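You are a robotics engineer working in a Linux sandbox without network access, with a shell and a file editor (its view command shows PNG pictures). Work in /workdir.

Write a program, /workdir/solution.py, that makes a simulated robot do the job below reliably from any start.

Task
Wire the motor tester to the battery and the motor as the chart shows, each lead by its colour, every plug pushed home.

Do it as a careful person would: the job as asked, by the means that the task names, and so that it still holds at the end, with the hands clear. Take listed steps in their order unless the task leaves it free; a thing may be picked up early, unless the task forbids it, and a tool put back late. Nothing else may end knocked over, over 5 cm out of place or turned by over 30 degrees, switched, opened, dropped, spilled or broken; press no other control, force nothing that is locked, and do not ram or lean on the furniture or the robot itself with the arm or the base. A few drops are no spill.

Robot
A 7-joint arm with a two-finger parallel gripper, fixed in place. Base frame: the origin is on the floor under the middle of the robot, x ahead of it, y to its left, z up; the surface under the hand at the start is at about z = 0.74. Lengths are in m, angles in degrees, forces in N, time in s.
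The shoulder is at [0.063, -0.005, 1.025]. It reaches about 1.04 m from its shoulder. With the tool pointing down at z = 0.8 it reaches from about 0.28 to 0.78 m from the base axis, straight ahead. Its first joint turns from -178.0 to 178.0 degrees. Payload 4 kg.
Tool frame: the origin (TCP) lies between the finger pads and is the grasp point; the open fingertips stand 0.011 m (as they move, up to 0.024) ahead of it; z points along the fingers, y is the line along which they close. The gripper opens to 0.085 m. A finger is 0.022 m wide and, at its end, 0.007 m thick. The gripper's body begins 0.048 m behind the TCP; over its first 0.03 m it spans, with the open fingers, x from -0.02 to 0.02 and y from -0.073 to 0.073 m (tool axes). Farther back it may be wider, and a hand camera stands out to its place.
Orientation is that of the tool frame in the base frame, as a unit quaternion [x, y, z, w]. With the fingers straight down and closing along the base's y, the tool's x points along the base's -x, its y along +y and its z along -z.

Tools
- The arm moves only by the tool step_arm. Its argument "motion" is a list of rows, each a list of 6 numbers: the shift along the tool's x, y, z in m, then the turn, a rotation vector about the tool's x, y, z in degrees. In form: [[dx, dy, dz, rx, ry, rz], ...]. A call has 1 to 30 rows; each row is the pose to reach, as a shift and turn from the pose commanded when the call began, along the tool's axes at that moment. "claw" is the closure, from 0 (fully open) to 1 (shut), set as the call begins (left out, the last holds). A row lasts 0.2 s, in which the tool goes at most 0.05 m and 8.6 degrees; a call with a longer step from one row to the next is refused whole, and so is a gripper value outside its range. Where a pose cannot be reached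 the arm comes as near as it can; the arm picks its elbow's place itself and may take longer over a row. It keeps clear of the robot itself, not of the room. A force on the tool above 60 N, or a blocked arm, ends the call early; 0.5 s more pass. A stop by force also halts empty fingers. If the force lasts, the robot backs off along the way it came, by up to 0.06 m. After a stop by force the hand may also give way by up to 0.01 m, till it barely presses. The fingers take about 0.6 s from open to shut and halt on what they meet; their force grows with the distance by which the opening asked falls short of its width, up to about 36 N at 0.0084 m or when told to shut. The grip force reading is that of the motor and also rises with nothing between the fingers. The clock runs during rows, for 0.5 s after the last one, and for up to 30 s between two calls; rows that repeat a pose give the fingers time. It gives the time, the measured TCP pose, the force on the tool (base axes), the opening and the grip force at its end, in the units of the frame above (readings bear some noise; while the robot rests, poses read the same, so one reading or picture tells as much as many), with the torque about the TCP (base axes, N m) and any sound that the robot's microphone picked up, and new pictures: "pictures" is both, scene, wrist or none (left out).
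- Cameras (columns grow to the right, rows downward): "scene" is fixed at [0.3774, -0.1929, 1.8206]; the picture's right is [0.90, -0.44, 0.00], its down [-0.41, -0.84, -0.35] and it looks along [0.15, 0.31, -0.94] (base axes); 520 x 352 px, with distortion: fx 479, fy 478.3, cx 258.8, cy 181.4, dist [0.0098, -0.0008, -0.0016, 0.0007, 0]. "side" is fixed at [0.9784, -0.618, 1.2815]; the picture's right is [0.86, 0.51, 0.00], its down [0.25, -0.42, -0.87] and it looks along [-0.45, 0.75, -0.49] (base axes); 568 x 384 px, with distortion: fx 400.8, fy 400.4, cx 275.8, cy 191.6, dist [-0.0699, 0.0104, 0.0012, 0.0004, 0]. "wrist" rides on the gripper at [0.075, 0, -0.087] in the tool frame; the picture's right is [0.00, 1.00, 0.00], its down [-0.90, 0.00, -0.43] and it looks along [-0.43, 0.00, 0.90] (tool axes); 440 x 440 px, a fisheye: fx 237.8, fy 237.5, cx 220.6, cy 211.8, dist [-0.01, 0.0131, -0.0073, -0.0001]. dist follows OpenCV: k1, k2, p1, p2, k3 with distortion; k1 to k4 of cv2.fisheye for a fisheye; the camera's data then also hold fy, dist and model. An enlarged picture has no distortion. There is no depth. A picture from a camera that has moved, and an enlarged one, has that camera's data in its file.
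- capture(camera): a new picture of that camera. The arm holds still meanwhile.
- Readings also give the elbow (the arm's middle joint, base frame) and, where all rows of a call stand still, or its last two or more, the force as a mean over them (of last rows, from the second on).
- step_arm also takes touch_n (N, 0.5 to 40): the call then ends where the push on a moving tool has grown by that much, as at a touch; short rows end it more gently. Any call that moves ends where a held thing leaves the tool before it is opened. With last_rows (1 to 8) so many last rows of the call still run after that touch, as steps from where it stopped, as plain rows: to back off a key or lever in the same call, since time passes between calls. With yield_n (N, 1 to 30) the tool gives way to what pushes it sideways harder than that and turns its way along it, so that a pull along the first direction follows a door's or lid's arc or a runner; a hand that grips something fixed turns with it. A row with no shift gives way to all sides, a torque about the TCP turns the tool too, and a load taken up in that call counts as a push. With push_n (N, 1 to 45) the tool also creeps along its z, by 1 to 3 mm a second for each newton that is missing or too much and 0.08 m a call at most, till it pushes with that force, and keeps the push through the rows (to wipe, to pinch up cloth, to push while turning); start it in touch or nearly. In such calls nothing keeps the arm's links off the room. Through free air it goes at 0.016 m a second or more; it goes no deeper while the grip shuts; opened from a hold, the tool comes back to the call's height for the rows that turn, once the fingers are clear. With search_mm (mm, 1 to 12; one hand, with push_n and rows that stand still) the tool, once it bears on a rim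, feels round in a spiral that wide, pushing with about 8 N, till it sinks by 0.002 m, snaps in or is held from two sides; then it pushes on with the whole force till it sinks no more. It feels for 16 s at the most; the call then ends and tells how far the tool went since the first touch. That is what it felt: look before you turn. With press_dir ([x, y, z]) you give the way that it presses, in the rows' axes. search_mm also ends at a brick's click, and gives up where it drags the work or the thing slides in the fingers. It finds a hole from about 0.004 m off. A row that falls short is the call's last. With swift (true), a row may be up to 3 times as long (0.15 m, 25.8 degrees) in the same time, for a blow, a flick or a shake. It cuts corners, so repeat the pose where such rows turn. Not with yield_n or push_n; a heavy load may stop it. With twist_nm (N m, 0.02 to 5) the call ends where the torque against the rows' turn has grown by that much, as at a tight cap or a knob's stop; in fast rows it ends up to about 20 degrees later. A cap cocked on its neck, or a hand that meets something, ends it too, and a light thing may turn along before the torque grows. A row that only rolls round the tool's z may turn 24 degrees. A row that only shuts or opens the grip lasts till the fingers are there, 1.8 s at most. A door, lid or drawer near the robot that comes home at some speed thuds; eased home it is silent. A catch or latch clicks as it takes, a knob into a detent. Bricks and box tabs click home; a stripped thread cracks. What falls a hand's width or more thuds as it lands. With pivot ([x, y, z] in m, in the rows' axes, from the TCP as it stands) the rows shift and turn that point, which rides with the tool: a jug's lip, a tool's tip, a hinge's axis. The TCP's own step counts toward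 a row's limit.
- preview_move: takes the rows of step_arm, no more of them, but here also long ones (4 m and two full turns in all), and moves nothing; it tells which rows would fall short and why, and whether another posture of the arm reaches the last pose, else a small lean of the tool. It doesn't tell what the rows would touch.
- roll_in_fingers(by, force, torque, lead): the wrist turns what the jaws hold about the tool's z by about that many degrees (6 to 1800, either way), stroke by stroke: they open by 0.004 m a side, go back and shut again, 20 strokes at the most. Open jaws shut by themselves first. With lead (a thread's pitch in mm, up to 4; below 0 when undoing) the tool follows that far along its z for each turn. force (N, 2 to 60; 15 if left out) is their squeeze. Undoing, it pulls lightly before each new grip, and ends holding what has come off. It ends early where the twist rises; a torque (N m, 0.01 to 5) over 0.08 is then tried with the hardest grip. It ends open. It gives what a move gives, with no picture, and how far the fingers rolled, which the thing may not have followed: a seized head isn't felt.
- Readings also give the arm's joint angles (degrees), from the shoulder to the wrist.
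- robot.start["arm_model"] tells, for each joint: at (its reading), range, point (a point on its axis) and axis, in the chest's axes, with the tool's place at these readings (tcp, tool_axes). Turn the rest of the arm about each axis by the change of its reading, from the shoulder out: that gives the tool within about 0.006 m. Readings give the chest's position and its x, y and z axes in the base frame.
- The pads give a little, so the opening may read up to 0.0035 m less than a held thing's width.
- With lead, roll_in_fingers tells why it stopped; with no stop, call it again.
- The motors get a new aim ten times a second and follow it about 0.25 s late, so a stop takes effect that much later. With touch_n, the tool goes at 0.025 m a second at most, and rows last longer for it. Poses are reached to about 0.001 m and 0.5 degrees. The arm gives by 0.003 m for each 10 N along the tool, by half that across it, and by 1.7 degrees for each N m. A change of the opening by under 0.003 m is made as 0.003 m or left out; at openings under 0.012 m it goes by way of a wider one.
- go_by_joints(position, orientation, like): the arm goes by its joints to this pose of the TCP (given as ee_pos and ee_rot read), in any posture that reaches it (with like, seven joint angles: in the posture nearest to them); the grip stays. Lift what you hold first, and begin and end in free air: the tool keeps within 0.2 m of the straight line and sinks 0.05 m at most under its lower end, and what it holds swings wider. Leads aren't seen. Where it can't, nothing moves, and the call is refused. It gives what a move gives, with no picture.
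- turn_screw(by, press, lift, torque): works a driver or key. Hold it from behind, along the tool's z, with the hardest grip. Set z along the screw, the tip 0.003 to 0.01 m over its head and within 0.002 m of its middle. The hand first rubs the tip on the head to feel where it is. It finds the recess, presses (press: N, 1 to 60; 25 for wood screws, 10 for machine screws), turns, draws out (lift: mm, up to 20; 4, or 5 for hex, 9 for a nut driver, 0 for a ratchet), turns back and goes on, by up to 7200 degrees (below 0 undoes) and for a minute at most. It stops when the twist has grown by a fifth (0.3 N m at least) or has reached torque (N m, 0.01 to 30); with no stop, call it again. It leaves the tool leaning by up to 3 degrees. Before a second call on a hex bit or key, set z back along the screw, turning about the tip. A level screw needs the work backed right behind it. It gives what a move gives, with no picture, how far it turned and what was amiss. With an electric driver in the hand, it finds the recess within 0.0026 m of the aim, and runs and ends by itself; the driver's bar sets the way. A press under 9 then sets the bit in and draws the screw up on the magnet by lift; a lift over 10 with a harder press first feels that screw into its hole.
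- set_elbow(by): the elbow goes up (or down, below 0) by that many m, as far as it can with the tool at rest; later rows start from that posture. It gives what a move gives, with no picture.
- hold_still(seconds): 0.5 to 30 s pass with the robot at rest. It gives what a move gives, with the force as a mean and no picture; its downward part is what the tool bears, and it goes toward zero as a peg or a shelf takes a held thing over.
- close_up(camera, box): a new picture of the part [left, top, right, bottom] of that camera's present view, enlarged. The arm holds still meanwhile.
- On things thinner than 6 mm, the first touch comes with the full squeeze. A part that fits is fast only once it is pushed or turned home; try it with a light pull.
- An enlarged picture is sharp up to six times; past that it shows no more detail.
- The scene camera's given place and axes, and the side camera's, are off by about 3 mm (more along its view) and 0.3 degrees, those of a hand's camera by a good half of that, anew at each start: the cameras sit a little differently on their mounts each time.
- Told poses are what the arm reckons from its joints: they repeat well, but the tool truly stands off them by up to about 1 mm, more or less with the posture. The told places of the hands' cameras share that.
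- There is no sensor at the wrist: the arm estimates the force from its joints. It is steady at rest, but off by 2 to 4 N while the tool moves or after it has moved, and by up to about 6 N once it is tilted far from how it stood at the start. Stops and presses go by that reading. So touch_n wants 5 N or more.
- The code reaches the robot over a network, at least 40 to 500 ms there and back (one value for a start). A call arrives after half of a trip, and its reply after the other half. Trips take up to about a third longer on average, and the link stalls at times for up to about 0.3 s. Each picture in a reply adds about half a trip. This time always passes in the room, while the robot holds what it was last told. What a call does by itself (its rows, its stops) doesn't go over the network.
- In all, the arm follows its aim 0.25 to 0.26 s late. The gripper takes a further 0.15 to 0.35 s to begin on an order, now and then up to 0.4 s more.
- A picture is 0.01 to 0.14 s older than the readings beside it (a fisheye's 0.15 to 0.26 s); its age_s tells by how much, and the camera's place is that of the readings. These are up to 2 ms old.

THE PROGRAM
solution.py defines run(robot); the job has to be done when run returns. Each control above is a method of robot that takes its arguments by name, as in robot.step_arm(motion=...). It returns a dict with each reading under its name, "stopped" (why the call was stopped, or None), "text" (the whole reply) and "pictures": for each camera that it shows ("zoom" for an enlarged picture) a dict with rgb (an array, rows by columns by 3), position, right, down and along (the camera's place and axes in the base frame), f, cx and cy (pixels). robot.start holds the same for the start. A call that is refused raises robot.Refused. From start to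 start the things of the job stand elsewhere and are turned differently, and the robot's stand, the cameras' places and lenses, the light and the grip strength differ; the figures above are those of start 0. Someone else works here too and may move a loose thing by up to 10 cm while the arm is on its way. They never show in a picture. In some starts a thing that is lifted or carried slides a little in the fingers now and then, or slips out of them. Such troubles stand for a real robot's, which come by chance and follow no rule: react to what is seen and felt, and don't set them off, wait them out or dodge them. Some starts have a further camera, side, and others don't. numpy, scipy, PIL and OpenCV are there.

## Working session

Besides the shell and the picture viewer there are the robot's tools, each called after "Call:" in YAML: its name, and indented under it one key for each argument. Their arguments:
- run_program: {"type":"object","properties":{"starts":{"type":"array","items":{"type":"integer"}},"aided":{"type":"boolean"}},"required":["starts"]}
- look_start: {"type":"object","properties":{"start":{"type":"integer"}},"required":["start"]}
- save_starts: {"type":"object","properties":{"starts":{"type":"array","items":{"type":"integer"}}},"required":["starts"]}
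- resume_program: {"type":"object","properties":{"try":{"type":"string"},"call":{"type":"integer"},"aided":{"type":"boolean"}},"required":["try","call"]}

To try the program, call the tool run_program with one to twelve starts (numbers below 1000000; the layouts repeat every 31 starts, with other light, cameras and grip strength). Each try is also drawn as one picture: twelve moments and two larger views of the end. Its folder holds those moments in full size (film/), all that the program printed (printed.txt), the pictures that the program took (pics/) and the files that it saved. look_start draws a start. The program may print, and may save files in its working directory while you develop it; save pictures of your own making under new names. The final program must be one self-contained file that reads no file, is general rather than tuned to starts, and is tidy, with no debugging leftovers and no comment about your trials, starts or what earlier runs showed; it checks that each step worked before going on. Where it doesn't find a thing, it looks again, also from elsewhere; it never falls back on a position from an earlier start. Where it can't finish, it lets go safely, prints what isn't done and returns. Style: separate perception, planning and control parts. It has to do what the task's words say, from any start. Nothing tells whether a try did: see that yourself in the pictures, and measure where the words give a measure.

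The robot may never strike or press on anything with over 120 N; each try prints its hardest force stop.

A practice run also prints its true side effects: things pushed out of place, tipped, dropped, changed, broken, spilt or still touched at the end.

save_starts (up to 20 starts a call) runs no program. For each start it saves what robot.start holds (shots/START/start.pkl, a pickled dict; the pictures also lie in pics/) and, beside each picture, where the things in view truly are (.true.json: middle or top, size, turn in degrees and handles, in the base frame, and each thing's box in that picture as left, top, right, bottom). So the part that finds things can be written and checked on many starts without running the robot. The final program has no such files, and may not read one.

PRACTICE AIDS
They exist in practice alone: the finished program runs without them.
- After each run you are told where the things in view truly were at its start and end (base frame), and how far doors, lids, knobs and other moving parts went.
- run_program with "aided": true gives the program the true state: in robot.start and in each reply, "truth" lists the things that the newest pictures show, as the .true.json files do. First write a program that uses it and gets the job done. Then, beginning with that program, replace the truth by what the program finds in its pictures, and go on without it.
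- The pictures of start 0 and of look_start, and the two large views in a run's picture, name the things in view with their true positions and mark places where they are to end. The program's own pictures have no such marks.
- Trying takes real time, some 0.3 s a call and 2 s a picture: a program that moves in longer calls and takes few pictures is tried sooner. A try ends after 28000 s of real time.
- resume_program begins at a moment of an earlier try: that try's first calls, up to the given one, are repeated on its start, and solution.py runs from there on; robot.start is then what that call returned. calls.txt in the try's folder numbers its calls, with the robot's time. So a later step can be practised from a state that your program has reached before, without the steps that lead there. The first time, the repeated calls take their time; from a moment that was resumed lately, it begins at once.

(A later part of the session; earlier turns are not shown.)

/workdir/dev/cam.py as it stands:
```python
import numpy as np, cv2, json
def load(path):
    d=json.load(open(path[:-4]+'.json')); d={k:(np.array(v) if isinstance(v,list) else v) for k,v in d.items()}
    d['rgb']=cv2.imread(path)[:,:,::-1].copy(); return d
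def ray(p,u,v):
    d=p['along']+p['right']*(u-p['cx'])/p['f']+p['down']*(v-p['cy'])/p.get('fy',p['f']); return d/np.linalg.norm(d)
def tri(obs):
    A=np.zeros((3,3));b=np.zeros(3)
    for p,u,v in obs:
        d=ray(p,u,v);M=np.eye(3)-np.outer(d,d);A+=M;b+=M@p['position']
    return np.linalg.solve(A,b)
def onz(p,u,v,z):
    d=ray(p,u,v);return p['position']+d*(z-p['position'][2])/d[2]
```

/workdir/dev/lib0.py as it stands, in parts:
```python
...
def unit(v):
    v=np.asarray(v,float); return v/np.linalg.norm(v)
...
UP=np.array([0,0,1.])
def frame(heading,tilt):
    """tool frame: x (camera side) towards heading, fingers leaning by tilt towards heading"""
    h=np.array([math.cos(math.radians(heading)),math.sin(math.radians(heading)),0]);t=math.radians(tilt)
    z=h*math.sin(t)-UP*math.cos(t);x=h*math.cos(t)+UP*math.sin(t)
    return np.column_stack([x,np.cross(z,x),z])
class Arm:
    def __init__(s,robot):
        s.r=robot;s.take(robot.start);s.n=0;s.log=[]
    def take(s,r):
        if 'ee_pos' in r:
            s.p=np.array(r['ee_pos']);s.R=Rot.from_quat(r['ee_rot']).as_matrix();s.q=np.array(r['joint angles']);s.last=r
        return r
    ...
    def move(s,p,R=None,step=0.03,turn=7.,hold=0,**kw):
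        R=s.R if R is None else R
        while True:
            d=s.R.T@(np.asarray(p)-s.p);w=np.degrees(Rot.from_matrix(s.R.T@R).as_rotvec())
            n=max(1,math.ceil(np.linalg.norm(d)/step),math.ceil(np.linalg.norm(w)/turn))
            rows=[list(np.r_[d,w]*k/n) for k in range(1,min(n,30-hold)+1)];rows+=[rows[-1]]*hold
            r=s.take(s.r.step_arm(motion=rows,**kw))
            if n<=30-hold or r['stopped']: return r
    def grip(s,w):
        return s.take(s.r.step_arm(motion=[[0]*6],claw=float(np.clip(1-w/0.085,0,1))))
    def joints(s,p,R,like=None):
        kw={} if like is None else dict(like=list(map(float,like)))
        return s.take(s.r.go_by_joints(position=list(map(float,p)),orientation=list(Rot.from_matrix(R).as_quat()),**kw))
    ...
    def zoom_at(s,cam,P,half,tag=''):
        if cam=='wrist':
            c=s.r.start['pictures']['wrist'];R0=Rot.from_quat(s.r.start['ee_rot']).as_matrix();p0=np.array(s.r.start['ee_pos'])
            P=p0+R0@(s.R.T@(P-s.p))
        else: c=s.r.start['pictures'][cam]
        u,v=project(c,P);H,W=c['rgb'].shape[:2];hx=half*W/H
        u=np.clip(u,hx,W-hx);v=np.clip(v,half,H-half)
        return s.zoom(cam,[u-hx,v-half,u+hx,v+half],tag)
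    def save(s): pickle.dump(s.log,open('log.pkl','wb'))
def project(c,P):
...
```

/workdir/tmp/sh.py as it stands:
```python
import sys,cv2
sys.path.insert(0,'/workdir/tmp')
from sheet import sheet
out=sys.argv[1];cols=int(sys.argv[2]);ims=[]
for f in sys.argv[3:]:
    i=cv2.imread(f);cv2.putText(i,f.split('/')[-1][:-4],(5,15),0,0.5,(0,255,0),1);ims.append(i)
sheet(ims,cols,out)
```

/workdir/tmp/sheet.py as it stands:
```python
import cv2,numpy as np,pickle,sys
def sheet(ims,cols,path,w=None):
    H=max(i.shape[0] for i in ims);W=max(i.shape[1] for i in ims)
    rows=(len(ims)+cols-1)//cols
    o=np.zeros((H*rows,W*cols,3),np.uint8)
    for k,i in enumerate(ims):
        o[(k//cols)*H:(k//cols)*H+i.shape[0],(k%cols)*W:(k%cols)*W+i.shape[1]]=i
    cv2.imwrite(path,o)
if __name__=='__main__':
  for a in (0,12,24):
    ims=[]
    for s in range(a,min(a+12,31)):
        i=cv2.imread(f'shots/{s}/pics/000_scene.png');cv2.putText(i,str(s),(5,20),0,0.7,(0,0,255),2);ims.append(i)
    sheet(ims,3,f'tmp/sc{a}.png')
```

View /workdir/tmp/a.png

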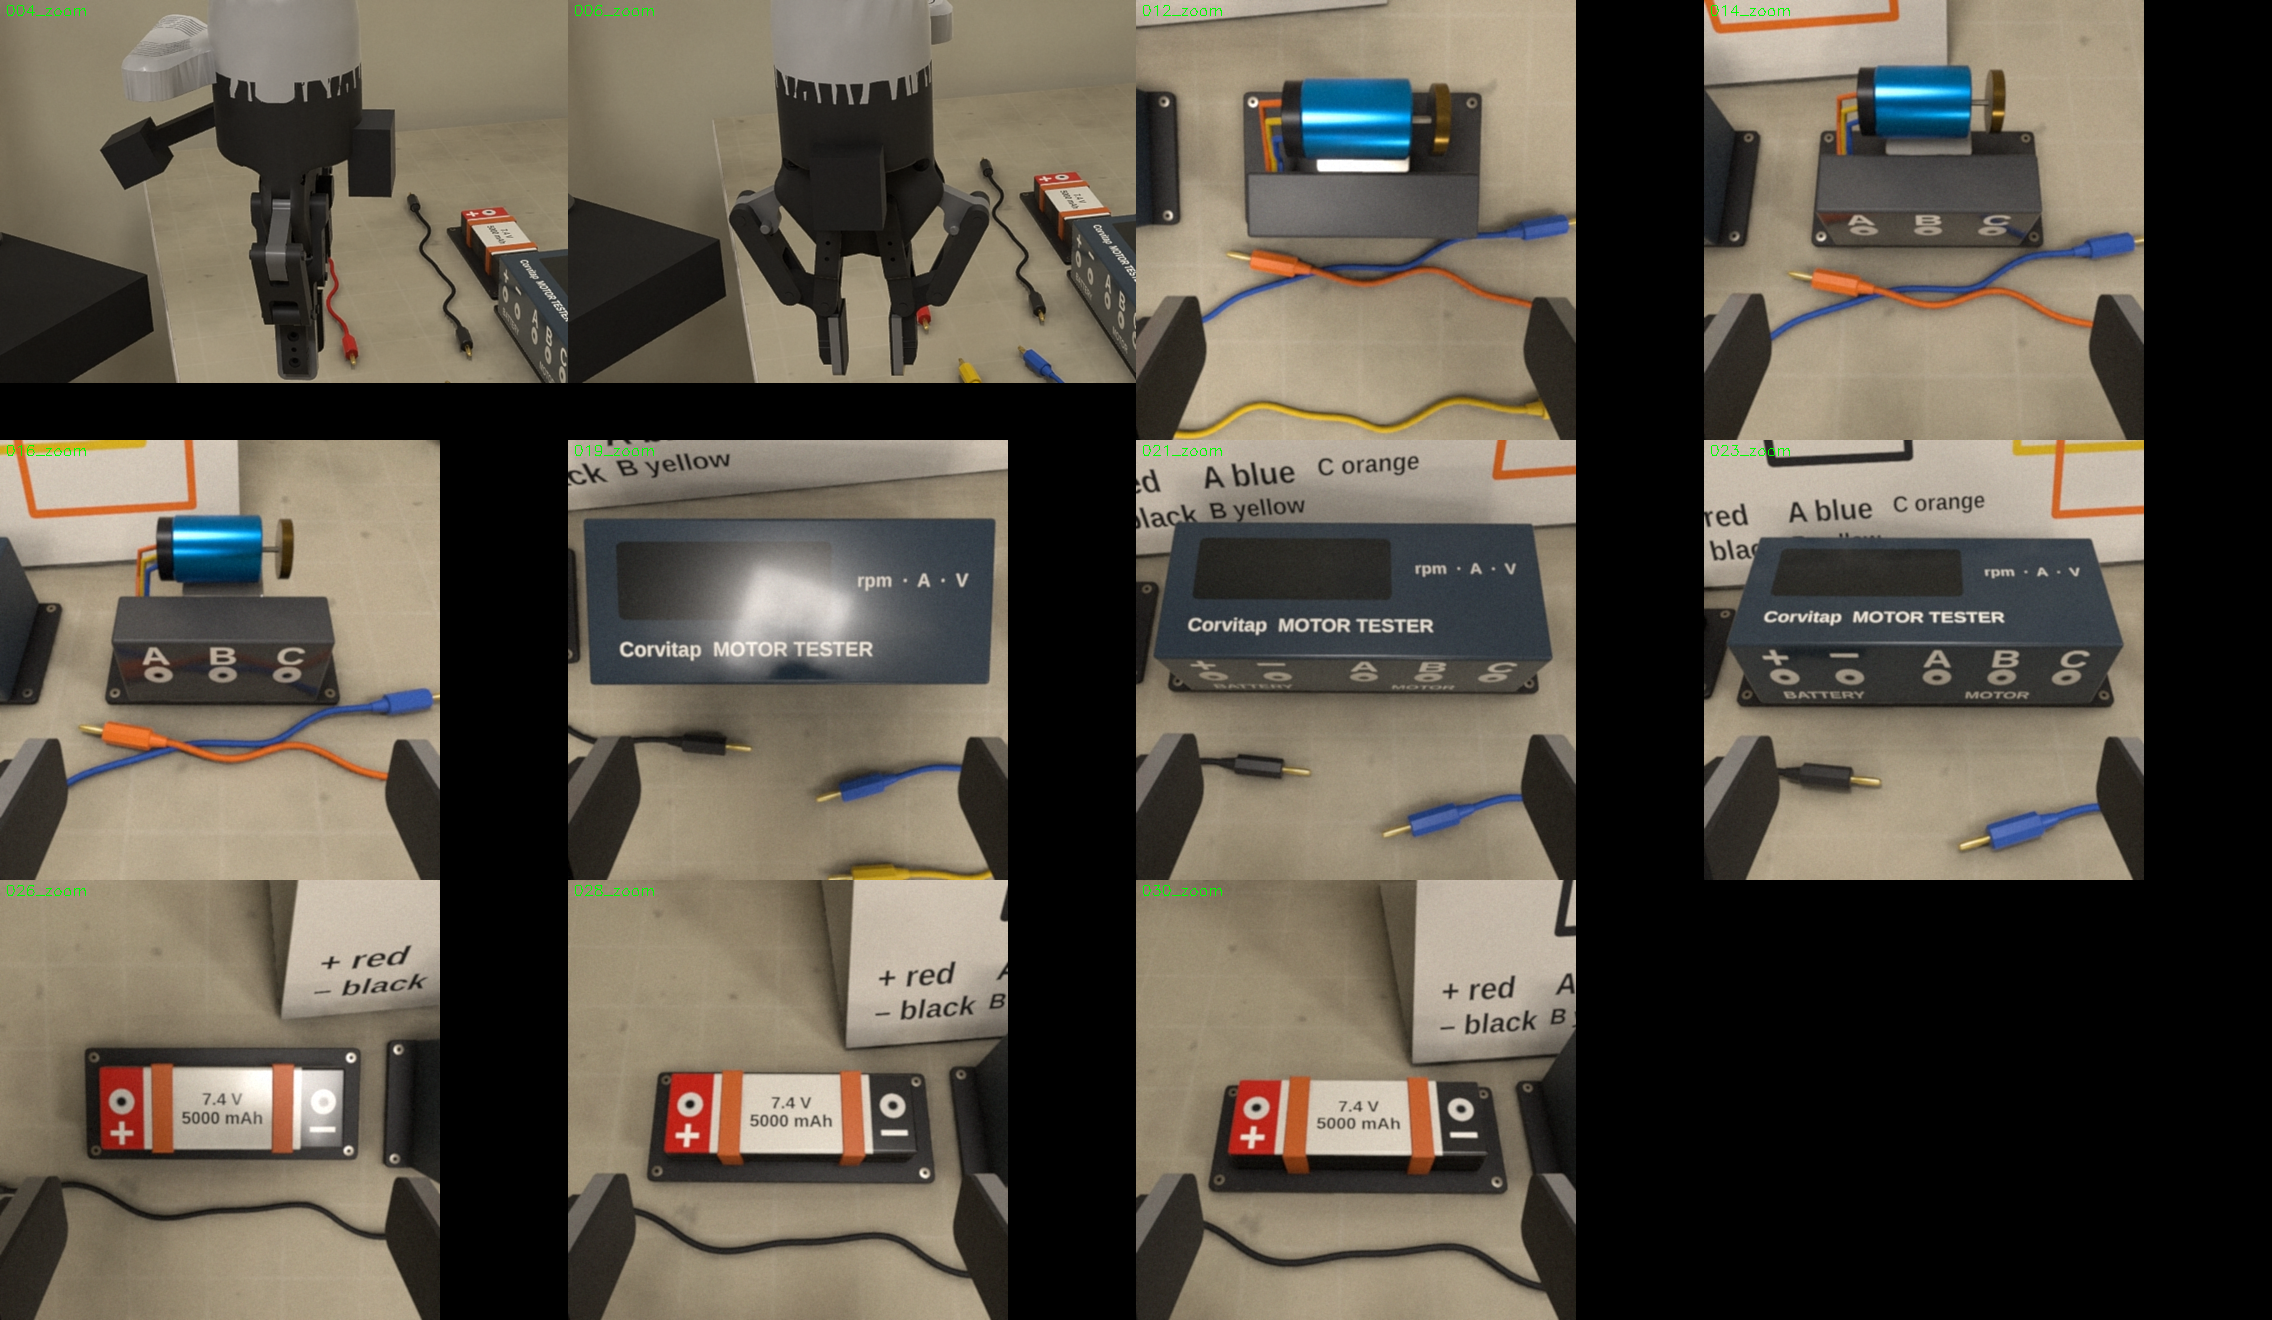

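```bash
cd /workdir; cat >> dev/cam.py <<'E'
import sys;sys.path.insert(0,'/workdir/dev')
from lib0 import project,unit,UP
def rect(p,o,ex,ey,xr,yr,s,grid=0.01):
    xs=np.arange(xr[0],xr[1],s);ys=np.arange(yr[1],yr[0],-s)
    P=o+xs[None,:,None]*ex+ys[:,None,None]*ey
    u,v=project(p,P);im=cv2.remap(p['rgb'][:,:,::-1].copy(),u.astype('f4'),v.astype('f4'),cv2.INTER_CUBIC)
    if grid:
        ov=im.copy()
        for g in np.arange(np.ceil(xr[0]/grid),xr[1]/grid):
            x=int(round((g*grid-xr[0])/s));cv2.line(ov,(x,0),(x,9999),(0,255,0) if g%5 else (0,0,255),1)
            if g%2==0: cv2.putText(im,str(int(round(g*grid*1000))),(x+1,10),0,0.35,(255,255,0),1)
        for g in np.arange(np.ceil(yr[0]/grid),yr[1]/grid):
            y=int(round((yr[1]-g*grid)/s));cv2.line(ov,(0,y),(9999,y),(0,255,0) if g%5 else (0,0,255),1)
            if g%2==0: cv2.putText(im,str(int(round(g*grid*1000))),(0,y-1),0,0.35,(255,255,0),1)
        im=cv2.addWeighted(im,0.8,ov,0.2,0)
    return im
E
python3 - <<'E'
import sys;sys.path.insert(0,'dev');sys.path.insert(0,'tmp')
from cam import *
from sheet import sheet
import pickle
L=pickle.load(open('runs/004_start0/log.pkl','rb'))
a,b=L[:2]
g=lambda im:(255*(im/255.)**0.6).astype('u1')
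sheet([g(rect(a,a['tp'],a['tR'][:,0],-a['tR'][:,2],(-0.08,0.12),(-0.04,0.2),0.0004)),g(rect(b,b['tp'],b['tR'][:,1],-b['tR'][:,2],(-0.1,0.1),(-0.04,0.2),0.0004))],2,'tmp/a.png')
off=lambda k:(568*(k%4),440*(k//4))
def T(*obs): return tri([(L[k],u-off(k)[0],v-off(k)[1]) for k,u,v in obs])
np.set_printoptions(precision=4,suppress=True)
for k in range(11): print(k,L[k]['f'])
E
```

```text
0 1259.1
1 1260.8
2 457.5
3 457.5
4 457.5
5 457.0
6 457.5
7 456.4
8 457.5
9 457.5
10 457.5
```

View /workdir/tmp/a.png

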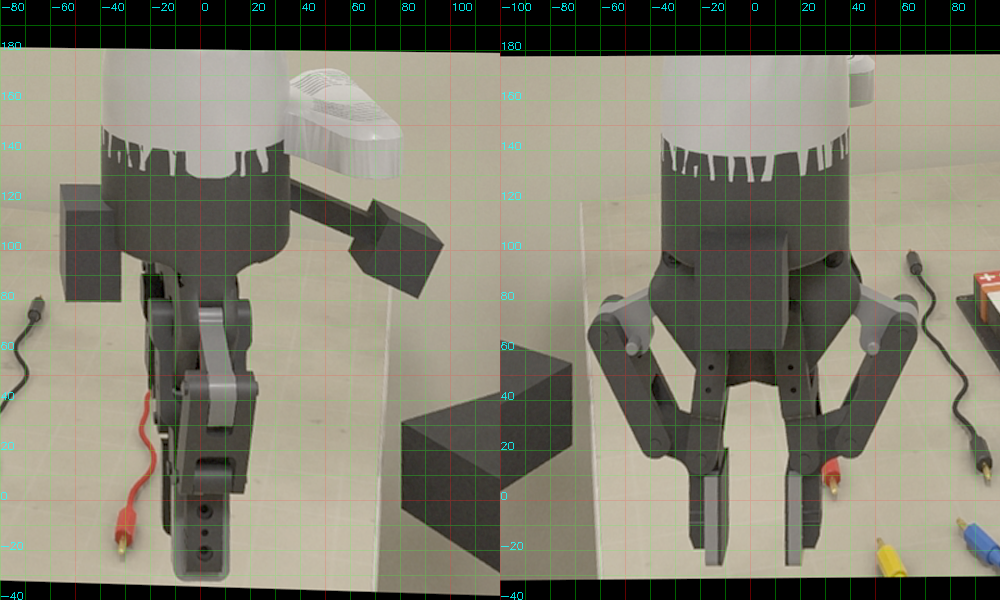

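```bash
cd /workdir; python3 - <<'E'
import sys;sys.path.insert(0,'dev');sys.path.insert(0,'tmp')
from cam import *
from sheet import sheet
import pickle
L=pickle.load(open('runs/004_start0/log.pkl','rb'))
off=lambda k:(568*(k%4),440*(k//4))
def T(*obs): return tri([(L[k],u-off(k)[0],v-off(k)[1]) for k,u,v in obs])
np.set_printoptions(precision=4,suppress=True)
def show(name,o,a,b,pts):
    ex=unit((b-a)*[1,1,0]);ey=np.cross(UP,ex);print(name,o,np.degrees(np.arctan2(ex[1],ex[0])))
    for k,v in pts.items():
        d=v-o;print('  ',k,np.round([1000*d@ex,1000*d@ey,1000*(v[2]-0.74)],1))
M=dict(A=T((3,1863,230),(4,158,675)),B=T((3,1928,230),(4,222,675)),C=T((3,1993,230),(4,286,675)),
 tfl=T((2,1248,236),(3,1815,211),(4,112,641)),tfr=T((2,1478,236),(3,2042,211),(4,334,641)),tbl=T((2,1248,174),(3,1821,155),(4,120,597)),
 sfl=T((3,1821,237),(4,115,693)),sfr=T((3,2036,237),(4,330,693)),sbl=T((2,1252,102),(3,1828,138)),sbr=T((2,1472,102),(3,2026,138)),
 disc=T((2,1440,119),(3,1995,102),(4,286,549)),can=T((2,1355,119),(3,1922,101),(4,217,549)))
show('M',M['B'],M['A'],M['C'],M)
Tt=dict(p=T((6,1207,677),(7,1785,677)),m=T((6,1278,677),(7,1850,677)),A=T((6,1364,677),(7,1937,677)),B=T((6,1428,677),(7,2002,677)),C=T((6,1492,677),(7,2066,677)),
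 tfl=T((5,591,684),(6,1155,657),(7,1728,645)),tfr=T((5,989,683),(6,1551,657),(7,2122,644)),tbl=T((5,585,519),(6,1176,523),(7,1761,538)),tbr=T((5,995,519),(6,1532,524),(7,2091,539)),
 sfl=T((6,1177,683),(7,1745,696)),sfr=T((6,1530,683),(7,2105,696)))
show('T',Tt['A'],Tt['tfl'],Tt['tfr'],Tt)
B=dict(p=T((8,121,1101),(9,690,1104),(10,1256,1107)),m=T((8,323,1102),(9,892,1105),(10,1461,1109)),
 tfl=T((8,100,1148),(9,664,1153),(10,1228,1153)),tbl=T((8,100,1067),(9,672,1074),(10,1240,1080)),tfr=T((8,343,1149),(9,917,1154),(10,1488,1155)),
 sfl=T((8,95,1150),(9,657,1171),(10,1218,1180)),sfr=T((8,349,1150),(9,925,1173),(10,1497,1182)),sbr=T((8,351,1057),(9,916,1081),(10,1484,1094)))
show('B',(B['p']+B['m'])/2,B['p'],B['m'],B)
for k in (4,7,10): print(L[k]['tR'].T@(L[k]['position']-L[k]['tp']),L[k]['tR'].T@L[k]['along'])
E
```

```text
M [0.7323 0.0868 0.7709] -44.94800802439926
   A [-35.6  -0.   31. ]
   B [ 0.   0.  30.9]
   C [35.6 -0.  30.8]
   tfl [-54.9  -0.3  62. ]
   tfr [56.1 -0.  61.4]
   tbl [-54.5  29.9  61.8]
   sfl [-64.6   3.8   5.6]
   sfr [65.5  3.9  5.2]
   sbl [-65.1  72.8   4.3]
   sbr [66.1 73.   3.8]
   disc [34.8 54.5 72.7]
   can [-2.8 54.5 73. ]
T [0.5767 0.2407 0.7729] -44.913466837466416
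   p [-83.4  -1.   34.8]
   m [-46.9  -0.4  33.6]
   A [ 0.   0.  32.9]
   B [35.2  0.3 32.3]
   C [70.3  0.6 31.7]
   tfl [-102.9    1.    60.8]
   tfr [91.3  1.  62.1]
   tbl [-103.3   80.3   59.7]
   tbr [92.4 79.5 60.3]
   sfl [-113.5    4.4    5.3]
   sfr [102.8   6.6   0.9]
B [0.452  0.4277 0.7698] -45.24470142195585
   p [-57.    0.   29.7]
   m [57.  -0.  29.9]
   tfl [-69.4 -27.5  28.2]
   tbl [-69.2  19.1  27.5]
   tfr [ 69.1 -27.2  28.6]
   sfl [-79.4 -33.4   4. ]
   sfr [ 79.9 -32.9   3.2]
   sbr [79.6 25.5  3.6]
[ 0.0756  0.0008 -0.0877] [-0.4294 -0.0005  0.9031]
[ 0.0747 -0.0001 -0.0868] [-0.4299 -0.0029  0.9028]
[ 0.0746  0.0003 -0.0873] [-0.4281 -0.      0.9039]
```

```bash
cd /workdir
cat > dev/e2.py <<'E'
def plugs(truth,col):
    lead=[t for t in truth if t['name']==col+' lead'][0];out=[]
    for t in truth:
        if t['name']==col+' plug':
            c=np.array(t['centre']);e=min(lead['corners'],key=lambda k:np.linalg.norm(k-c));out.append((c,unit((c-e)*[1,1,0])))
    return out
def tp(a,col):
    r=a.r.capture(camera='scene')
    print('   ',[(t['centre'],t['yaw'],t['tilt']) for t in r['truth'] if t['name']==col+' plug'])
def run(robot):
    a=Arm(robot);th=20
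    c,d=plugs(robot.start['truth'],'red')[1];hd=math.degrees(math.atan2(d[1],d[0]))
    R=frame(hd,th);t=math.radians(th)
    # grip point in tool frame: pad centre line at plug axis height
    depth=0.0235*math.cos(t)+0.011*math.sin(t)+0.001-0.0055
    G=np.array([-0.005,0,(depth-0.005*math.sin(t))/math.cos(t)])
    body=c*[1,1,0]+[0,0,0.7455]-d*0.006
    p=body-R@G
    a.joints(p+[0,0,0.12],R,[30,30,0,90,0,70,-170]);a.show()
    a.grip(0.03)
    a.move(p+[0,0,0.05],R,hold=2);a.show();a.zoom_at('wrist',c,50,'pre')
    a.move(p,R,step=0.01,hold=2);a.show();a.zoom_at('wrist',c,40,'at');a.zoom_at('side',c,32,'at')
    a.grip(0);a.show();a.zoom_at('wrist',c,40,'grip');tp(a,'red')
    a.move(p+[0,0,0.08],R,hold=2);a.show();a.zoom_at('wrist',c+[0,0,0.08],40,'lift');a.zoom_at('side',c+[0,0,0.08],32,'lift');tp(a,'red')
    n=np.array([0.706,0.708,0]);ex=np.array([0.708,-0.706,0]);S=np.array([0.5767,0.2407,0.7715])-0.083*ex
    R2=frame(45.1,th);tip=G+R.T@d*0.032
    for back,up in ((0.06,0.05),(0.04,0),(0.01,0)):
        a.move(S-n*back+UP*up-R2@tip,R2,hold=2);a.show();a.zoom_at('wrist',a.p+R2@tip,60,'app');tp(a,'red')
    a.zoom_at('side',S,32,'app');a.zoom_at('scene',S,32,'app')
    a.save()
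E
cat dev/lib0.py dev/e2.py > solution.py
```

```text
(no output)
```

Call:
run_program:
  starts: [0]
  aided: true

```text
start 0: the program ran to its end; ended at 38 s after 25 calls; force stops 0; side effects: mt red lead tester is still touched; picture: runs/005_start0/film.png
truly, at the start (base frame, m): black lead middle [0.402, 0.378, 0.743]; black plug middle [0.297, 0.506, 0.746], turned 66.0 degrees; black plug middle [0.506, 0.25, 0.746], turned 142.0 degrees; red lead middle [0.311, 0.317, 0.743]; red plug middle [0.2, 0.451, 0.746], turned -143.0 degrees; red plug middle [0.426, 0.185, 0.746], turned 46.0 degrees; blue lead middle [0.682, 0.088, 0.743]; blue plug middle [0.55, 0.166, 0.746], turned -128.0 degrees; blue plug middle [0.812, 0.009, 0.746], turned 64.0 degrees; yellow lead middle [0.629, 0.018, 0.743]; yellow plug middle [0.515, 0.119, 0.746], turned -133.0 degrees; yellow plug middle [0.744, -0.084, 0.746], turned -131.0 degrees; orange lead middle [0.769, -0.009, 0.743]; orange plug middle [0.676, 0.113, 0.746], turned -109.0 degrees; orange plug middle [0.861, -0.131, 0.746], turned -148.0 degrees; wiring chart middle [0.734, 0.379, 0.873], turned -40.0 degrees
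truly, at the end (base frame, m): black lead middle [0.402, 0.378, 0.743]; black plug middle [0.297, 0.506, 0.746], turned 66.0 degrees; black plug middle [0.506, 0.25, 0.746], turned 142.0 degrees; red lead middle [0.35, 0.285, 0.751]; red plug middle [0.232, 0.405, 0.746], turned 38.0 degrees; red plug middle [0.493, 0.274, 0.772], turned -60.0 degrees; blue lead middle [0.682, 0.088, 0.743]; blue plug middle [0.55, 0.166, 0.746], turned -128.0 degrees; blue plug middle [0.812, 0.009, 0.746], turned 64.0 degrees; yellow lead middle [0.629, 0.018, 0.743]; yellow plug middle [0.515, 0.119, 0.746], turned -133.0 degrees; yellow plug middle [0.744, -0.084, 0.746], turned -131.0 degrees; orange lead middle [0.769, -0.009, 0.743]; orange plug middle [0.676, 0.113, 0.746], turned -109.0 degrees; orange plug middle [0.861, -0.131, 0.746], turned -148.0 degrees; wiring chart middle [0.734, 0.379, 0.873], turned -40.0 degrees
 t 13.9 p [0.4203, 0.1911, 0.8868] q [25.9, 27.9, -23.5, 109.9, 39.1, 54.1, -123.6] F [1.6, 0.3, -1.6] None T [-0.27, 0.17, -0.06] w 0.0853 0.1 
 t 17.5 p [0.4203, 0.1918, 0.8167] q [28.9, 35.8, -19.8, 113.8, 47.5, 45.2, -133.7] F [2.4, 1.5, -1.4] [2.16, 1.09, -1.76] T [-0.32, 0.42, -0.14] w 0.0304 0.1 
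 t 20.2 p [0.4209, 0.1916, 0.7668] q [31.8, 41.9, -15.3, 114.9, 52.7, 38.7, -139.8] F [0.4, 1.0, -0.4] [0.5, 0.97, -0.9] T [-0.2, 0.16, -0.02] w 0.0304 0.1 
 t 22.8 p [0.421, 0.1917, 0.7668] q [31.8, 41.9, -15.3, 114.9, 52.7, 38.7, -139.8] F [0.7, 1.1, -0.2] [0.64, 1.09, -0.25] T [-0.2, 0.21, -0.03] w 0.0116 35.8 
    [([0.2, 0.451, 0.746], -145.0, 90), ([0.427, 0.185, 0.746], -140.0, 90)]
 t 25.5 p [0.4201, 0.1914, 0.8467] q [28.4, 32.0, -20.4, 112.6, 43.2, 48.3, -128.9] F [1.4, 2.0, -0.7] [1.14, 1.39, -0.78] T [-0.38, 0.3, -0.35] w 0.0116 36.0 
    [([0.207, 0.442, 0.746], 19.0, 90), ([0.426, 0.185, 0.826], -153.0, 90)]
 t 30.9 p [0.4517, 0.2328, 0.8438] q [-8.6, 36.9, -49.4, 120.2, 60.7, 24.9, -39.0] F [0.6, 0.0, -0.4] [0.78, 0.16, -0.19] T [0.17, -0.01, -0.06] w 0.0116 35.7 
    [([0.228, 0.403, 0.746], 34.0, 90), ([0.458, 0.239, 0.823], -51.0, 90)]
 t 33.5 p [0.4651, 0.2457, 0.7926] q [1.9, 41.4, -36.2, 119.6, 75.1, 17.5, -53.1] F [2.5, -0.8, -1.0] [2.64, -0.59, -1.78] T [0.27, 0.11, 0.01] w 0.0116 36.2 
    [([0.232, 0.405, 0.746], 37.0, 90), ([0.472, 0.252, 0.772], -59.0, 90)]
 t 36.1 p [0.4859, 0.2678, 0.7924] q [2.3, 44.4, -39.1, 114.1, 70.4, 21.8, -48.0] F [-0.4, -0.2, 0.0] [0.22, -0.14, -0.39] T [0.1, -0.16, -0.02] w 0.0116 35.9 
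    [([0.232, 0.405, 0.746], 38.0, 90), ([0.493, 0.274, 0.772], -60.0, 90)]
```

```bash
cd /workdir; cat > tmp/lg.py <<'E'
import sys,cv2,pickle,glob
sys.path.insert(0,'/workdir/tmp')
from sheet import sheet
run=glob.glob('/workdir/runs/%03d_*'%int(sys.argv[1]))[0];cols=int(sys.argv[2]);size=int(sys.argv[3])
L=pickle.load(open(run+'/log.pkl','rb'));idx=eval(sys.argv[4]) if len(sys.argv)>4 else range(len(L))
ims=[]
for k in idx:
    i=L[k]['rgb'][:,:,::-1];h,w=i.shape[:2];i=i[:,(w-h)//2:(w-h)//2+h];i=cv2.resize(i,(size,size),interpolation=cv2.INTER_AREA)
    cv2.putText(i,f"{k} {L[k].get('tag','')}",(5,15),0,0.5,(0,255,0),1);ims.append(i)
sheet(ims,cols,'/workdir/tmp/a.png')
E
python3 tmp/lg.py 5 4 380
```

```text
(no output)
```

View /workdir/tmp/a.png

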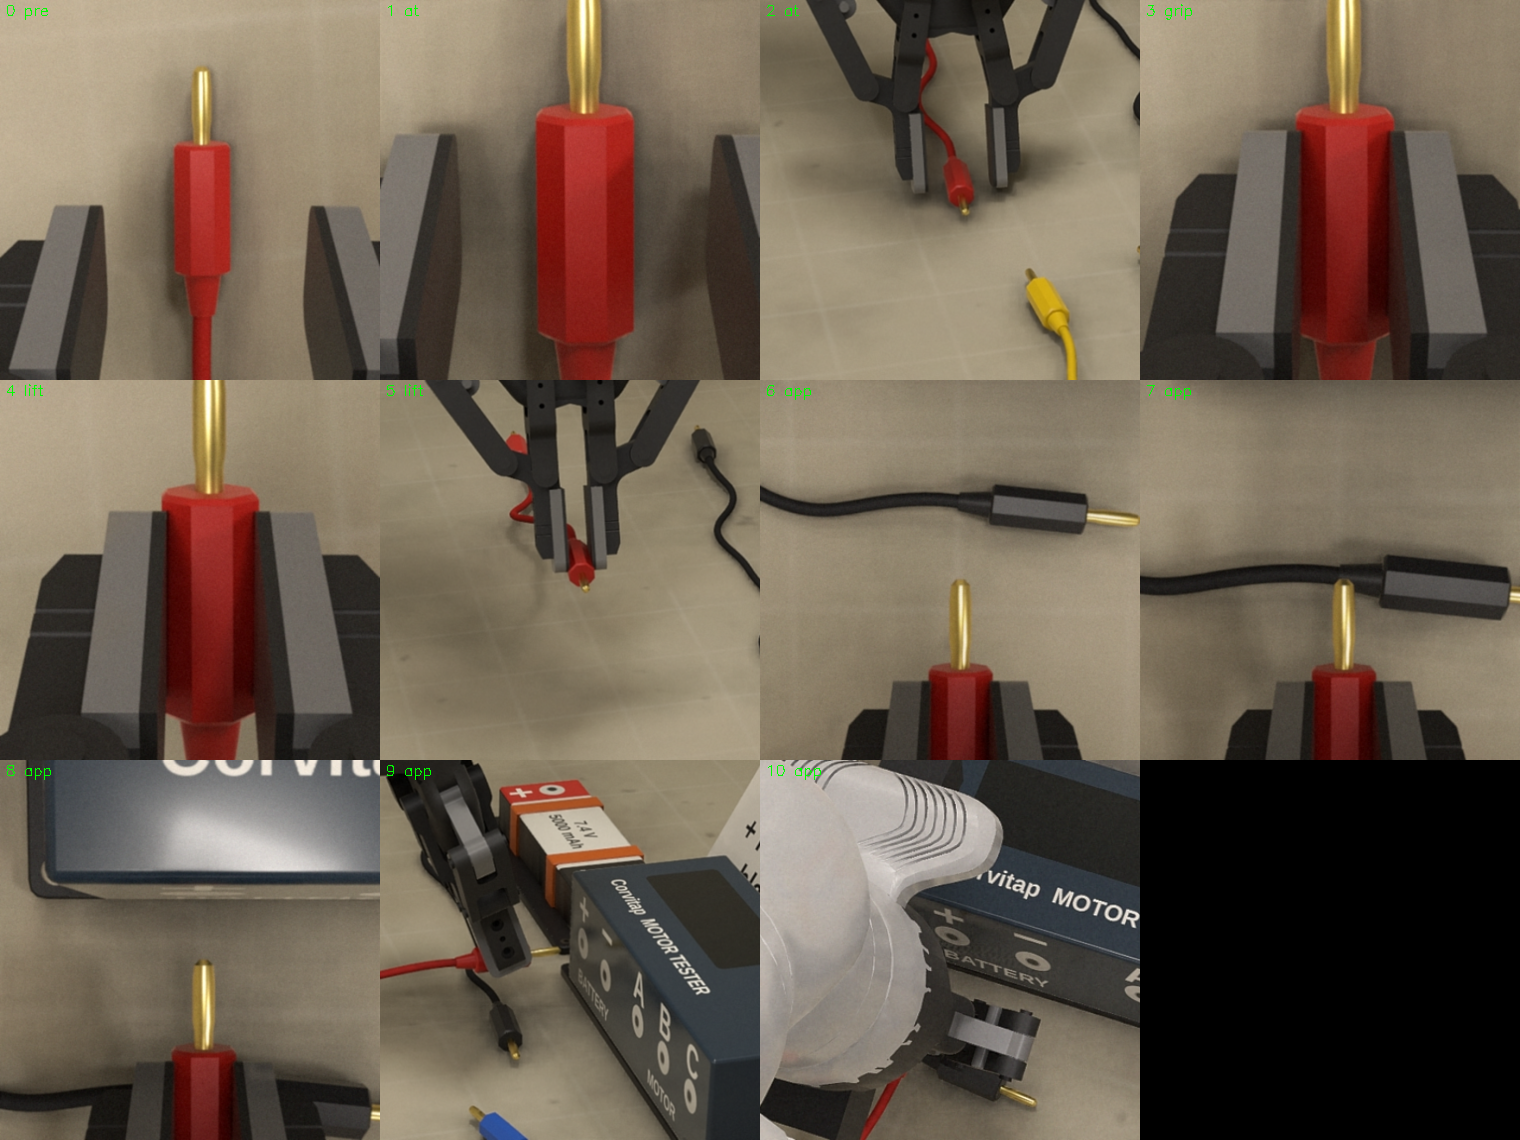

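```bash
cd /workdir; cat > dev/e3.py <<'E'
def run(robot):
    a=Arm(robot);n=np.array([0.706,0.708,0]);ex=np.array([0.708,-0.706,0])
    p0=a.p.copy();R=frame(45.1,20)
    def rep(tag):
        d=(a.p-p0)*1000;F=np.array(a.last.get('mean force',a.last['contact_force']))
        print(tag,'d %.1f %.1f %.1f'%(d@n,d@ex,d[2]),'F %.1f %.1f %.1f'%(F@n,F@ex,F[2]),'w',a.last['width'],a.last['stopped'],[l for l in a.last['text'].split('\n') if 'sound' in l or 'hear' in l])
    for ox,oz in ((4,0),(3,0),(2,0),(1,0),(-2,0),(-3,0),(0,-3),(0,-2),(0,2),(0,3)):
        b=p0+ex*ox/1000+UP*oz/1000
        a.move(b+n*0.005,R,hold=1);a.move(b+n*0.005,R,hold=1);rep(f'({ox},{oz}) pre')
        a.move(b+n*0.018,R,step=0.002,touch_n=8);rep('    in')
        a.zoom_at('side',p0+n*0.03-UP*0.02,32,f'{ox},{oz}')
        a.move(a.p-n*0.014,R,step=0.004)
    a.move(p0+n*0.005,R,hold=1);a.move(p0+n*0.005,R,hold=1)
    for k in range(14):
        a.take(robot.step_arm(motion=[list(R.T@n*0.002)+[0,0,0]]*3));rep('step')
        if a.last['contact_force']@n<-30:break
    a.zoom_at('side',p0+n*0.03-UP*0.02,32,'end')
    a.save()
E
cat dev/lib0.py dev/e3.py > solution.py
```

```text
(no output)
```

Call:
resume_program:
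  try: "runs/005_start0"
  call: 20

```text
start 0: the program crashed; ended at 39 s after 3 calls; force stops 0; side effects: mt red lead tester is still touched; picture: runs/006_start0/film.png
truly, at the start (base frame, m): black lead middle [0.402, 0.378, 0.743]; black plug middle [0.297, 0.506, 0.746], turned 66.0 degrees; black plug middle [0.506, 0.25, 0.746], turned 142.0 degrees; red lead middle [0.311, 0.317, 0.743]; red plug middle [0.2, 0.451, 0.746], turned -143.0 degrees; red plug middle [0.426, 0.185, 0.746], turned 46.0 degrees; blue lead middle [0.682, 0.088, 0.743]; blue plug middle [0.55, 0.166, 0.746], turned -128.0 degrees; blue plug middle [0.812, 0.009, 0.746], turned 64.0 degrees; yellow lead middle [0.629, 0.018, 0.743]; yellow plug middle [0.515, 0.119, 0.746], turned -133.0 degrees; yellow plug middle [0.744, -0.084, 0.746], turned -131.0 degrees; orange lead middle [0.769, -0.009, 0.743]; orange plug middle [0.676, 0.113, 0.746], turned -109.0 degrees; orange plug middle [0.861, -0.131, 0.746], turned -148.0 degrees; wiring chart middle [0.734, 0.379, 0.873], turned -40.0 degrees
truly, at the end (base frame, m): black lead middle [0.402, 0.378, 0.743]; black plug middle [0.297, 0.506, 0.746], turned 66.0 degrees; black plug middle [0.506, 0.25, 0.746], turned 142.0 degrees; red lead middle [0.348, 0.281, 0.751]; red plug middle [0.232, 0.405, 0.746], turned 39.0 degrees; red plug middle [0.488, 0.262, 0.772], turned -58.0 degrees; blue lead middle [0.682, 0.088, 0.743]; blue plug middle [0.55, 0.166, 0.746], turned -128.0 degrees; blue plug middle [0.812, 0.009, 0.746], turned 64.0 degrees; yellow lead middle [0.629, 0.018, 0.743]; yellow plug middle [0.515, 0.119, 0.746], turned -133.0 degrees; yellow plug middle [0.744, -0.084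, 0.746], turned -131.0 degrees; orange lead middle [0.769, -0.009, 0.743]; orange plug middle [0.676, 0.113, 0.746], turned -109.0 degrees; orange plug middle [0.861, -0.131, 0.746], turned -148.0 degrees; wiring chart middle [0.734, 0.379, 0.873], turned -40.0 degrees
(4,0) pre d 4.9 3.8 0.1 F 0.1 0.4 -0.9 w 0.0116 None []
    in d 18.4 4.6 -0.3 F 0.6 0.4 0.1 w 0.0116 None []
Traceback (most recent call last):
  File "solution.py", line 69, in run
    a.zoom_at('side',p0+n*0.03-UP*0.02,32,f'{ox},{oz}')
    ~~~~~~~~~^^^^^^^^^^^^^^^^^^^^^^^^^^^^^^^^^^^^^^^^^^
  File "solution.py", line 44, in zoom_at
    else: c=s.r.start['pictures'][cam]
            ~~~~~~~~~~~~~~~~~~~~~^^^^^
KeyError: 'side'
```

```bash
cd /workdir; cat runs/005_start0/calls.txt | tail -9
```

```text
17 31.7 s capture
18 33.5 s step_arm
19 33.8 s close_up
20 34.3 s capture
21 36.1 s step_arm
22 36.4 s close_up
23 36.8 s capture
24 37.3 s close_up
25 37.8 s close_up
```

```bash
cd /workdir; python3 - <<'E'
s=open('dev/lib0.py').read()
s=s.replace("s.n=0;s.log=[]","s.n=0;s.log=[];s.cams={}")
s=s.replace("""        if cam=='wrist':
            c=s.r.start['pictures']['wrist'];R0=Rot.from_quat(s.r.start['ee_rot']).as_matrix();p0=np.array(s.r.start['ee_pos'])
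            P=p0+R0@(s.R.T@(P-s.p))
        else: c=s.r.start['pictures'][cam]
""","""        if cam not in s.cams: s.cams[cam]=(s.r.capture(camera=cam)['pictures'][cam],s.p,s.R)
        c,p0,R0=s.cams[cam]
        if cam=='wrist': P=p0+R0@(s.R.T@(P-s.p))
""")
open('dev/lib0.py','w').write(s)
E
cat dev/lib0.py dev/e3.py > solution.py
```

```text
(no output)
```

Call:
resume_program:
  try: "runs/005_start0"
  call: 21

```text
start 0: the program ran to its end; ended at 127 s after 68 calls; force stops 0; side effects: mt red lead tester is still touched; picture: runs/007_start0/film.png
truly, at the start (base frame, m): black lead middle [0.402, 0.378, 0.743]; black plug middle [0.297, 0.506, 0.746], turned 66.0 degrees; black plug middle [0.506, 0.25, 0.746], turned 142.0 degrees; red lead middle [0.311, 0.317, 0.743]; red plug middle [0.2, 0.451, 0.746], turned -143.0 degrees; red plug middle [0.426, 0.185, 0.746], turned 46.0 degrees; blue lead middle [0.682, 0.088, 0.743]; blue plug middle [0.55, 0.166, 0.746], turned -128.0 degrees; blue plug middle [0.812, 0.009, 0.746], turned 64.0 degrees; yellow lead middle [0.629, 0.018, 0.743]; yellow plug middle [0.515, 0.119, 0.746], turned -133.0 degrees; yellow plug middle [0.744, -0.084, 0.746], turned -131.0 degrees; orange lead middle [0.769, -0.009, 0.743]; orange plug middle [0.676, 0.113, 0.746], turned -109.0 degrees; orange plug middle [0.861, -0.131, 0.746], turned -148.0 degrees; wiring chart middle [0.734, 0.379, 0.873], turned -40.0 degrees
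truly, at the end (base frame, m): black lead middle [0.402, 0.378, 0.743]; black plug middle [0.297, 0.506, 0.746], turned 66.0 degrees; black plug middle [0.506, 0.25, 0.746], turned 142.0 degrees; red lead middle [0.36, 0.293, 0.748]; red plug middle [0.232, 0.404, 0.746], turned 43.0 degrees; red plug middle [0.505, 0.288, 0.771], turned -134.0 degrees; blue lead middle [0.682, 0.088, 0.743]; blue plug middle [0.55, 0.166, 0.746], turned -128.0 degrees; blue plug middle [0.812, 0.009, 0.746], turned 64.0 degrees; yellow lead middle [0.629, 0.018, 0.743]; yellow plug middle [0.515, 0.119, 0.746], turned -133.0 degrees; yellow plug middle [0.744, -0.084, 0.746], turned -131.0 degrees; orange lead middle [0.769, -0.009, 0.743]; orange plug middle [0.676, 0.113, 0.746], turned -109.0 degrees; orange plug middle [0.861, -0.131, 0.746], turned -148.0 degrees; wiring chart middle [0.734, 0.379, 0.873], turned -40.0 degrees
1 -0.3 F 1.6 0.5 0.3 w 0.0116 None []
    in d 11.7 1.7 0.2 F -0.0 1.1 -0.2 w 0.0116 stopped in row 7: the force on the tool changed by as much as was asked; the commanded pose now lies on the row's line, as far along as the tool got []
(1,0) pre d 5.0 0.9 -0.3 F 1.9 1.1 -2.0 w 0.0116 None []
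    in d 11.7 0.8 -0.4 F -0.4 0.3 -0.6 w 0.0116 stopped in row 7: the force on the tool changed by as much as was asked; the commanded pose now lies on the row's line, as far along as the tool got []
(-2,0) pre d 4.8 -1.7 0.0 F 1.6 0.7 -1.3 w 0.0116 None []
    in d 11.7 -2.2 -0.2 F -1.1 0.3 -0.5 w 0.0116 stopped in row 7: the force on the tool changed by as much as was asked; the commanded pose now lies on the row's line, as far along as the tool got []
(-3,0) pre d 5.2 -2.9 -0.1 F 2.5 0.8 0.8 w 0.0116 None []
    in d 11.8 -3.3 -0.4 F -1.5 2.0 -0.8 w 0.0116 stopped in row 7: the force on the tool changed by as much as was asked; the commanded pose now lies on the row's line, as far along as the tool got []
(0,-3) pre d 5.0 -0.3 -2.9 F 0.6 0.4 -1.3 w 0.0116 None []
    in d 11.8 0.5 -3.6 F -1.6 0.2 0.6 w 0.0116 stopped in row 7: the force on the tool changed by as much as was asked; the commanded pose now lies on the row's line, as far along as the tool got []
(0,-2) pre d 5.3 0.1 -1.8 F 0.9 0.4 0.0 w 0.0116 None []
    in d 11.6 0.2 -2.6 F -0.6 0.8 -2.0 w 0.0116 stopped in row 7: the force on the tool changed by as much as was asked; the commanded pose now lies on the row's line, as far along as the tool got []
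(0,2) pre d 5.5 -0.4 1.9 F 0.8 1.7 -0.9 w 0.0116 None []
    in d 16.5 -0.1 1.9 F -4.5 -0.1 1.0 w 0.0116 None []
(0,3) pre d 4.7 0.1 2.4 F 0.2 1.1 1.2 w 0.0116 None []
    in d 16.4 -0.3 1.7 F -3.5 -0.3 -1.4 w 0.0116 None []
step d 7.4 0.0 0.1 F 0.4 1.4 -0.5 w 0.0116 None []
step d 9.4 0.5 -0.1 F 0.9 1.3 0.6 w 0.0116 None []
step d 11.4 -0.2 -0.1 F 0.4 1.4 0.4 w 0.0116 None []
step d 12.7 0.0 0.7 F -1.3 0.2 2.1 w 0.0116 None []
step d 12.8 0.1 0.8 F -6.1 -0.1 4.7 w 0.0116 None []
step d 12.9 0.0 0.9 F -8.2 0.3 5.4 w 0.0116 None []
step d 12.9 0.0 0.9 F -12.3 0.1 7.0 w 0.0116 None []
step d 13.1 0.1 0.6 F -15.0 -0.3 7.6 w 0.0116 None []
step d 13.2 -0.1 0.4 F -17.6 0.6 7.8 w 0.0116 None []
step d 13.5 -0.1 -0.8 F -21.8 0.6 8.4 w 0.0116 None []
step d 13.7 0.0 -1.1 F -24.4 0.3 8.1 w 0.0116 None []
step d 18.9 -0.3 -1.3 F -20.7 -0.0 4.8 w 0.0116 None []
step d 19.1 -0.4 -1.3 F -23.2 0.6 6.2 w 0.0116 None []
step d 19.4 -0.4 -1.2 F -26.9 0.0 8.0 w 0.0116 None []
```

```bash
cd /workdir; python3 tmp/lg.py 7 6 260
```

```text
(no output)
```

```bash
cd /workdir; head -6 runs/007_start0/printed.txt | cut -c1-80
```

```text
(4,0) pre d 5.4 3.5 0.2 F 0.4 -0.4 0.0 w 0.0116 None []
    in d 11.7 4.5 -1.1 F -1.1 0.9 -0.3 w 0.0116 stopped in row 7: the force on t
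(3,0) pre d 5.3 2.9 0.0 F 0.6 1.4 1.2 w 0.0116 None []
    in d 11.9 3.1 -0.6 F 0.4 0.4 -0.7 w 0.0116 stopped in row 7: the force on th
(2,0) pre d 4.7 2.1 -0.3 F 1.6 0.5 0.3 w 0.0116 None []
    in d 11.7 1.7 0.2 F -0.0 1.1 -0.2 w 0.0116 stopped in row 7: the force on th
```

View /workdir/tmp/a.png

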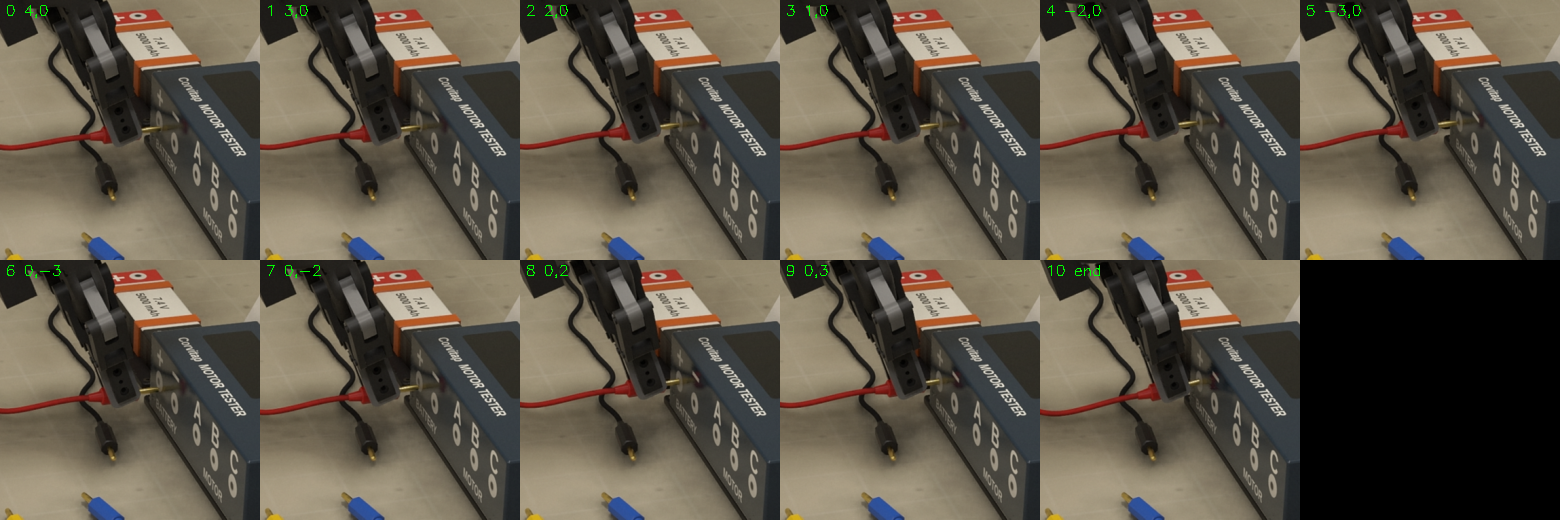

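```bash
cd /workdir; cat > dev/e3.py <<'E'
def run(robot):
    a=Arm(robot);n=np.array([0.706,0.708,0]);ex=np.array([0.708,-0.706,0])
    p0=a.p.copy();R=frame(45.1,20)
    def rep(tag):
        d=(a.p-p0)*1000;F=np.array(a.last.get('mean force',a.last['contact_force']));w=np.degrees(Rot.from_matrix(a.R@R.T).as_rotvec())
        known=('clock','ee_','contact_f','mean f','torque','width','grasp_f','joint','elbow','chest')
        print(tag,'t',a.last['clock'],'d %.1f %.1f %.1f'%(d@n,d@ex,d[2]),'F %.1f %.1f %.1f'%(F@n,F@ex,F[2]),'rot %.1f %.1f %.1f'%(w@n,w@ex,w[2]),'w',a.last['width'],[l[:150] for l in a.last['text'].split('\n') if not l.startswith(known)])
    b=p0+UP*0.002
    a.move(b+n*0.008,R,hold=1);a.move(b+n*0.008,R,hold=1)
    for k in range(16):
        a.take(robot.step_arm(motion=[list(R.T@n*0.002)+[0,0,0]]*2));rep('step')
        if a.last['contact_force']@n<-30:break
    a.zoom_at('side',p0+n*0.03-UP*0.02,32,'end');a.zoom_at('wrist',p0+n*0.03-UP*0.02,50,'end')
    for k in range(8):
        a.take(robot.step_arm(motion=[list(R.T@n*-0.004)+[0,0,0]]*2));rep('back')
    for ox,oz in ((0,2),(2,2),(0,-1),(-2,4)):
        b=p0+ex*ox/1000+UP*oz/1000
        a.move(b+n*0.009,R,hold=1);a.move(b+n*0.009,R,hold=1);rep(f'({ox},{oz}) pre')
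        a.take(robot.step_arm(motion=[[0]*6]*10,push_n=20,search_mm=4,press_dir=list(R.T@n)));rep('    search')
        a.zoom_at('side',p0+n*0.03-UP*0.02,32,f'{ox},{oz}');a.zoom_at('wrist',a.p+n*0.01-UP*0.02,50,'end')
        a.move(a.p-n*0.025,step=0.004);rep('    out')
    a.save()
E
cat dev/lib0.py dev/e3.py > solution.py
```

```text
(no output)
```

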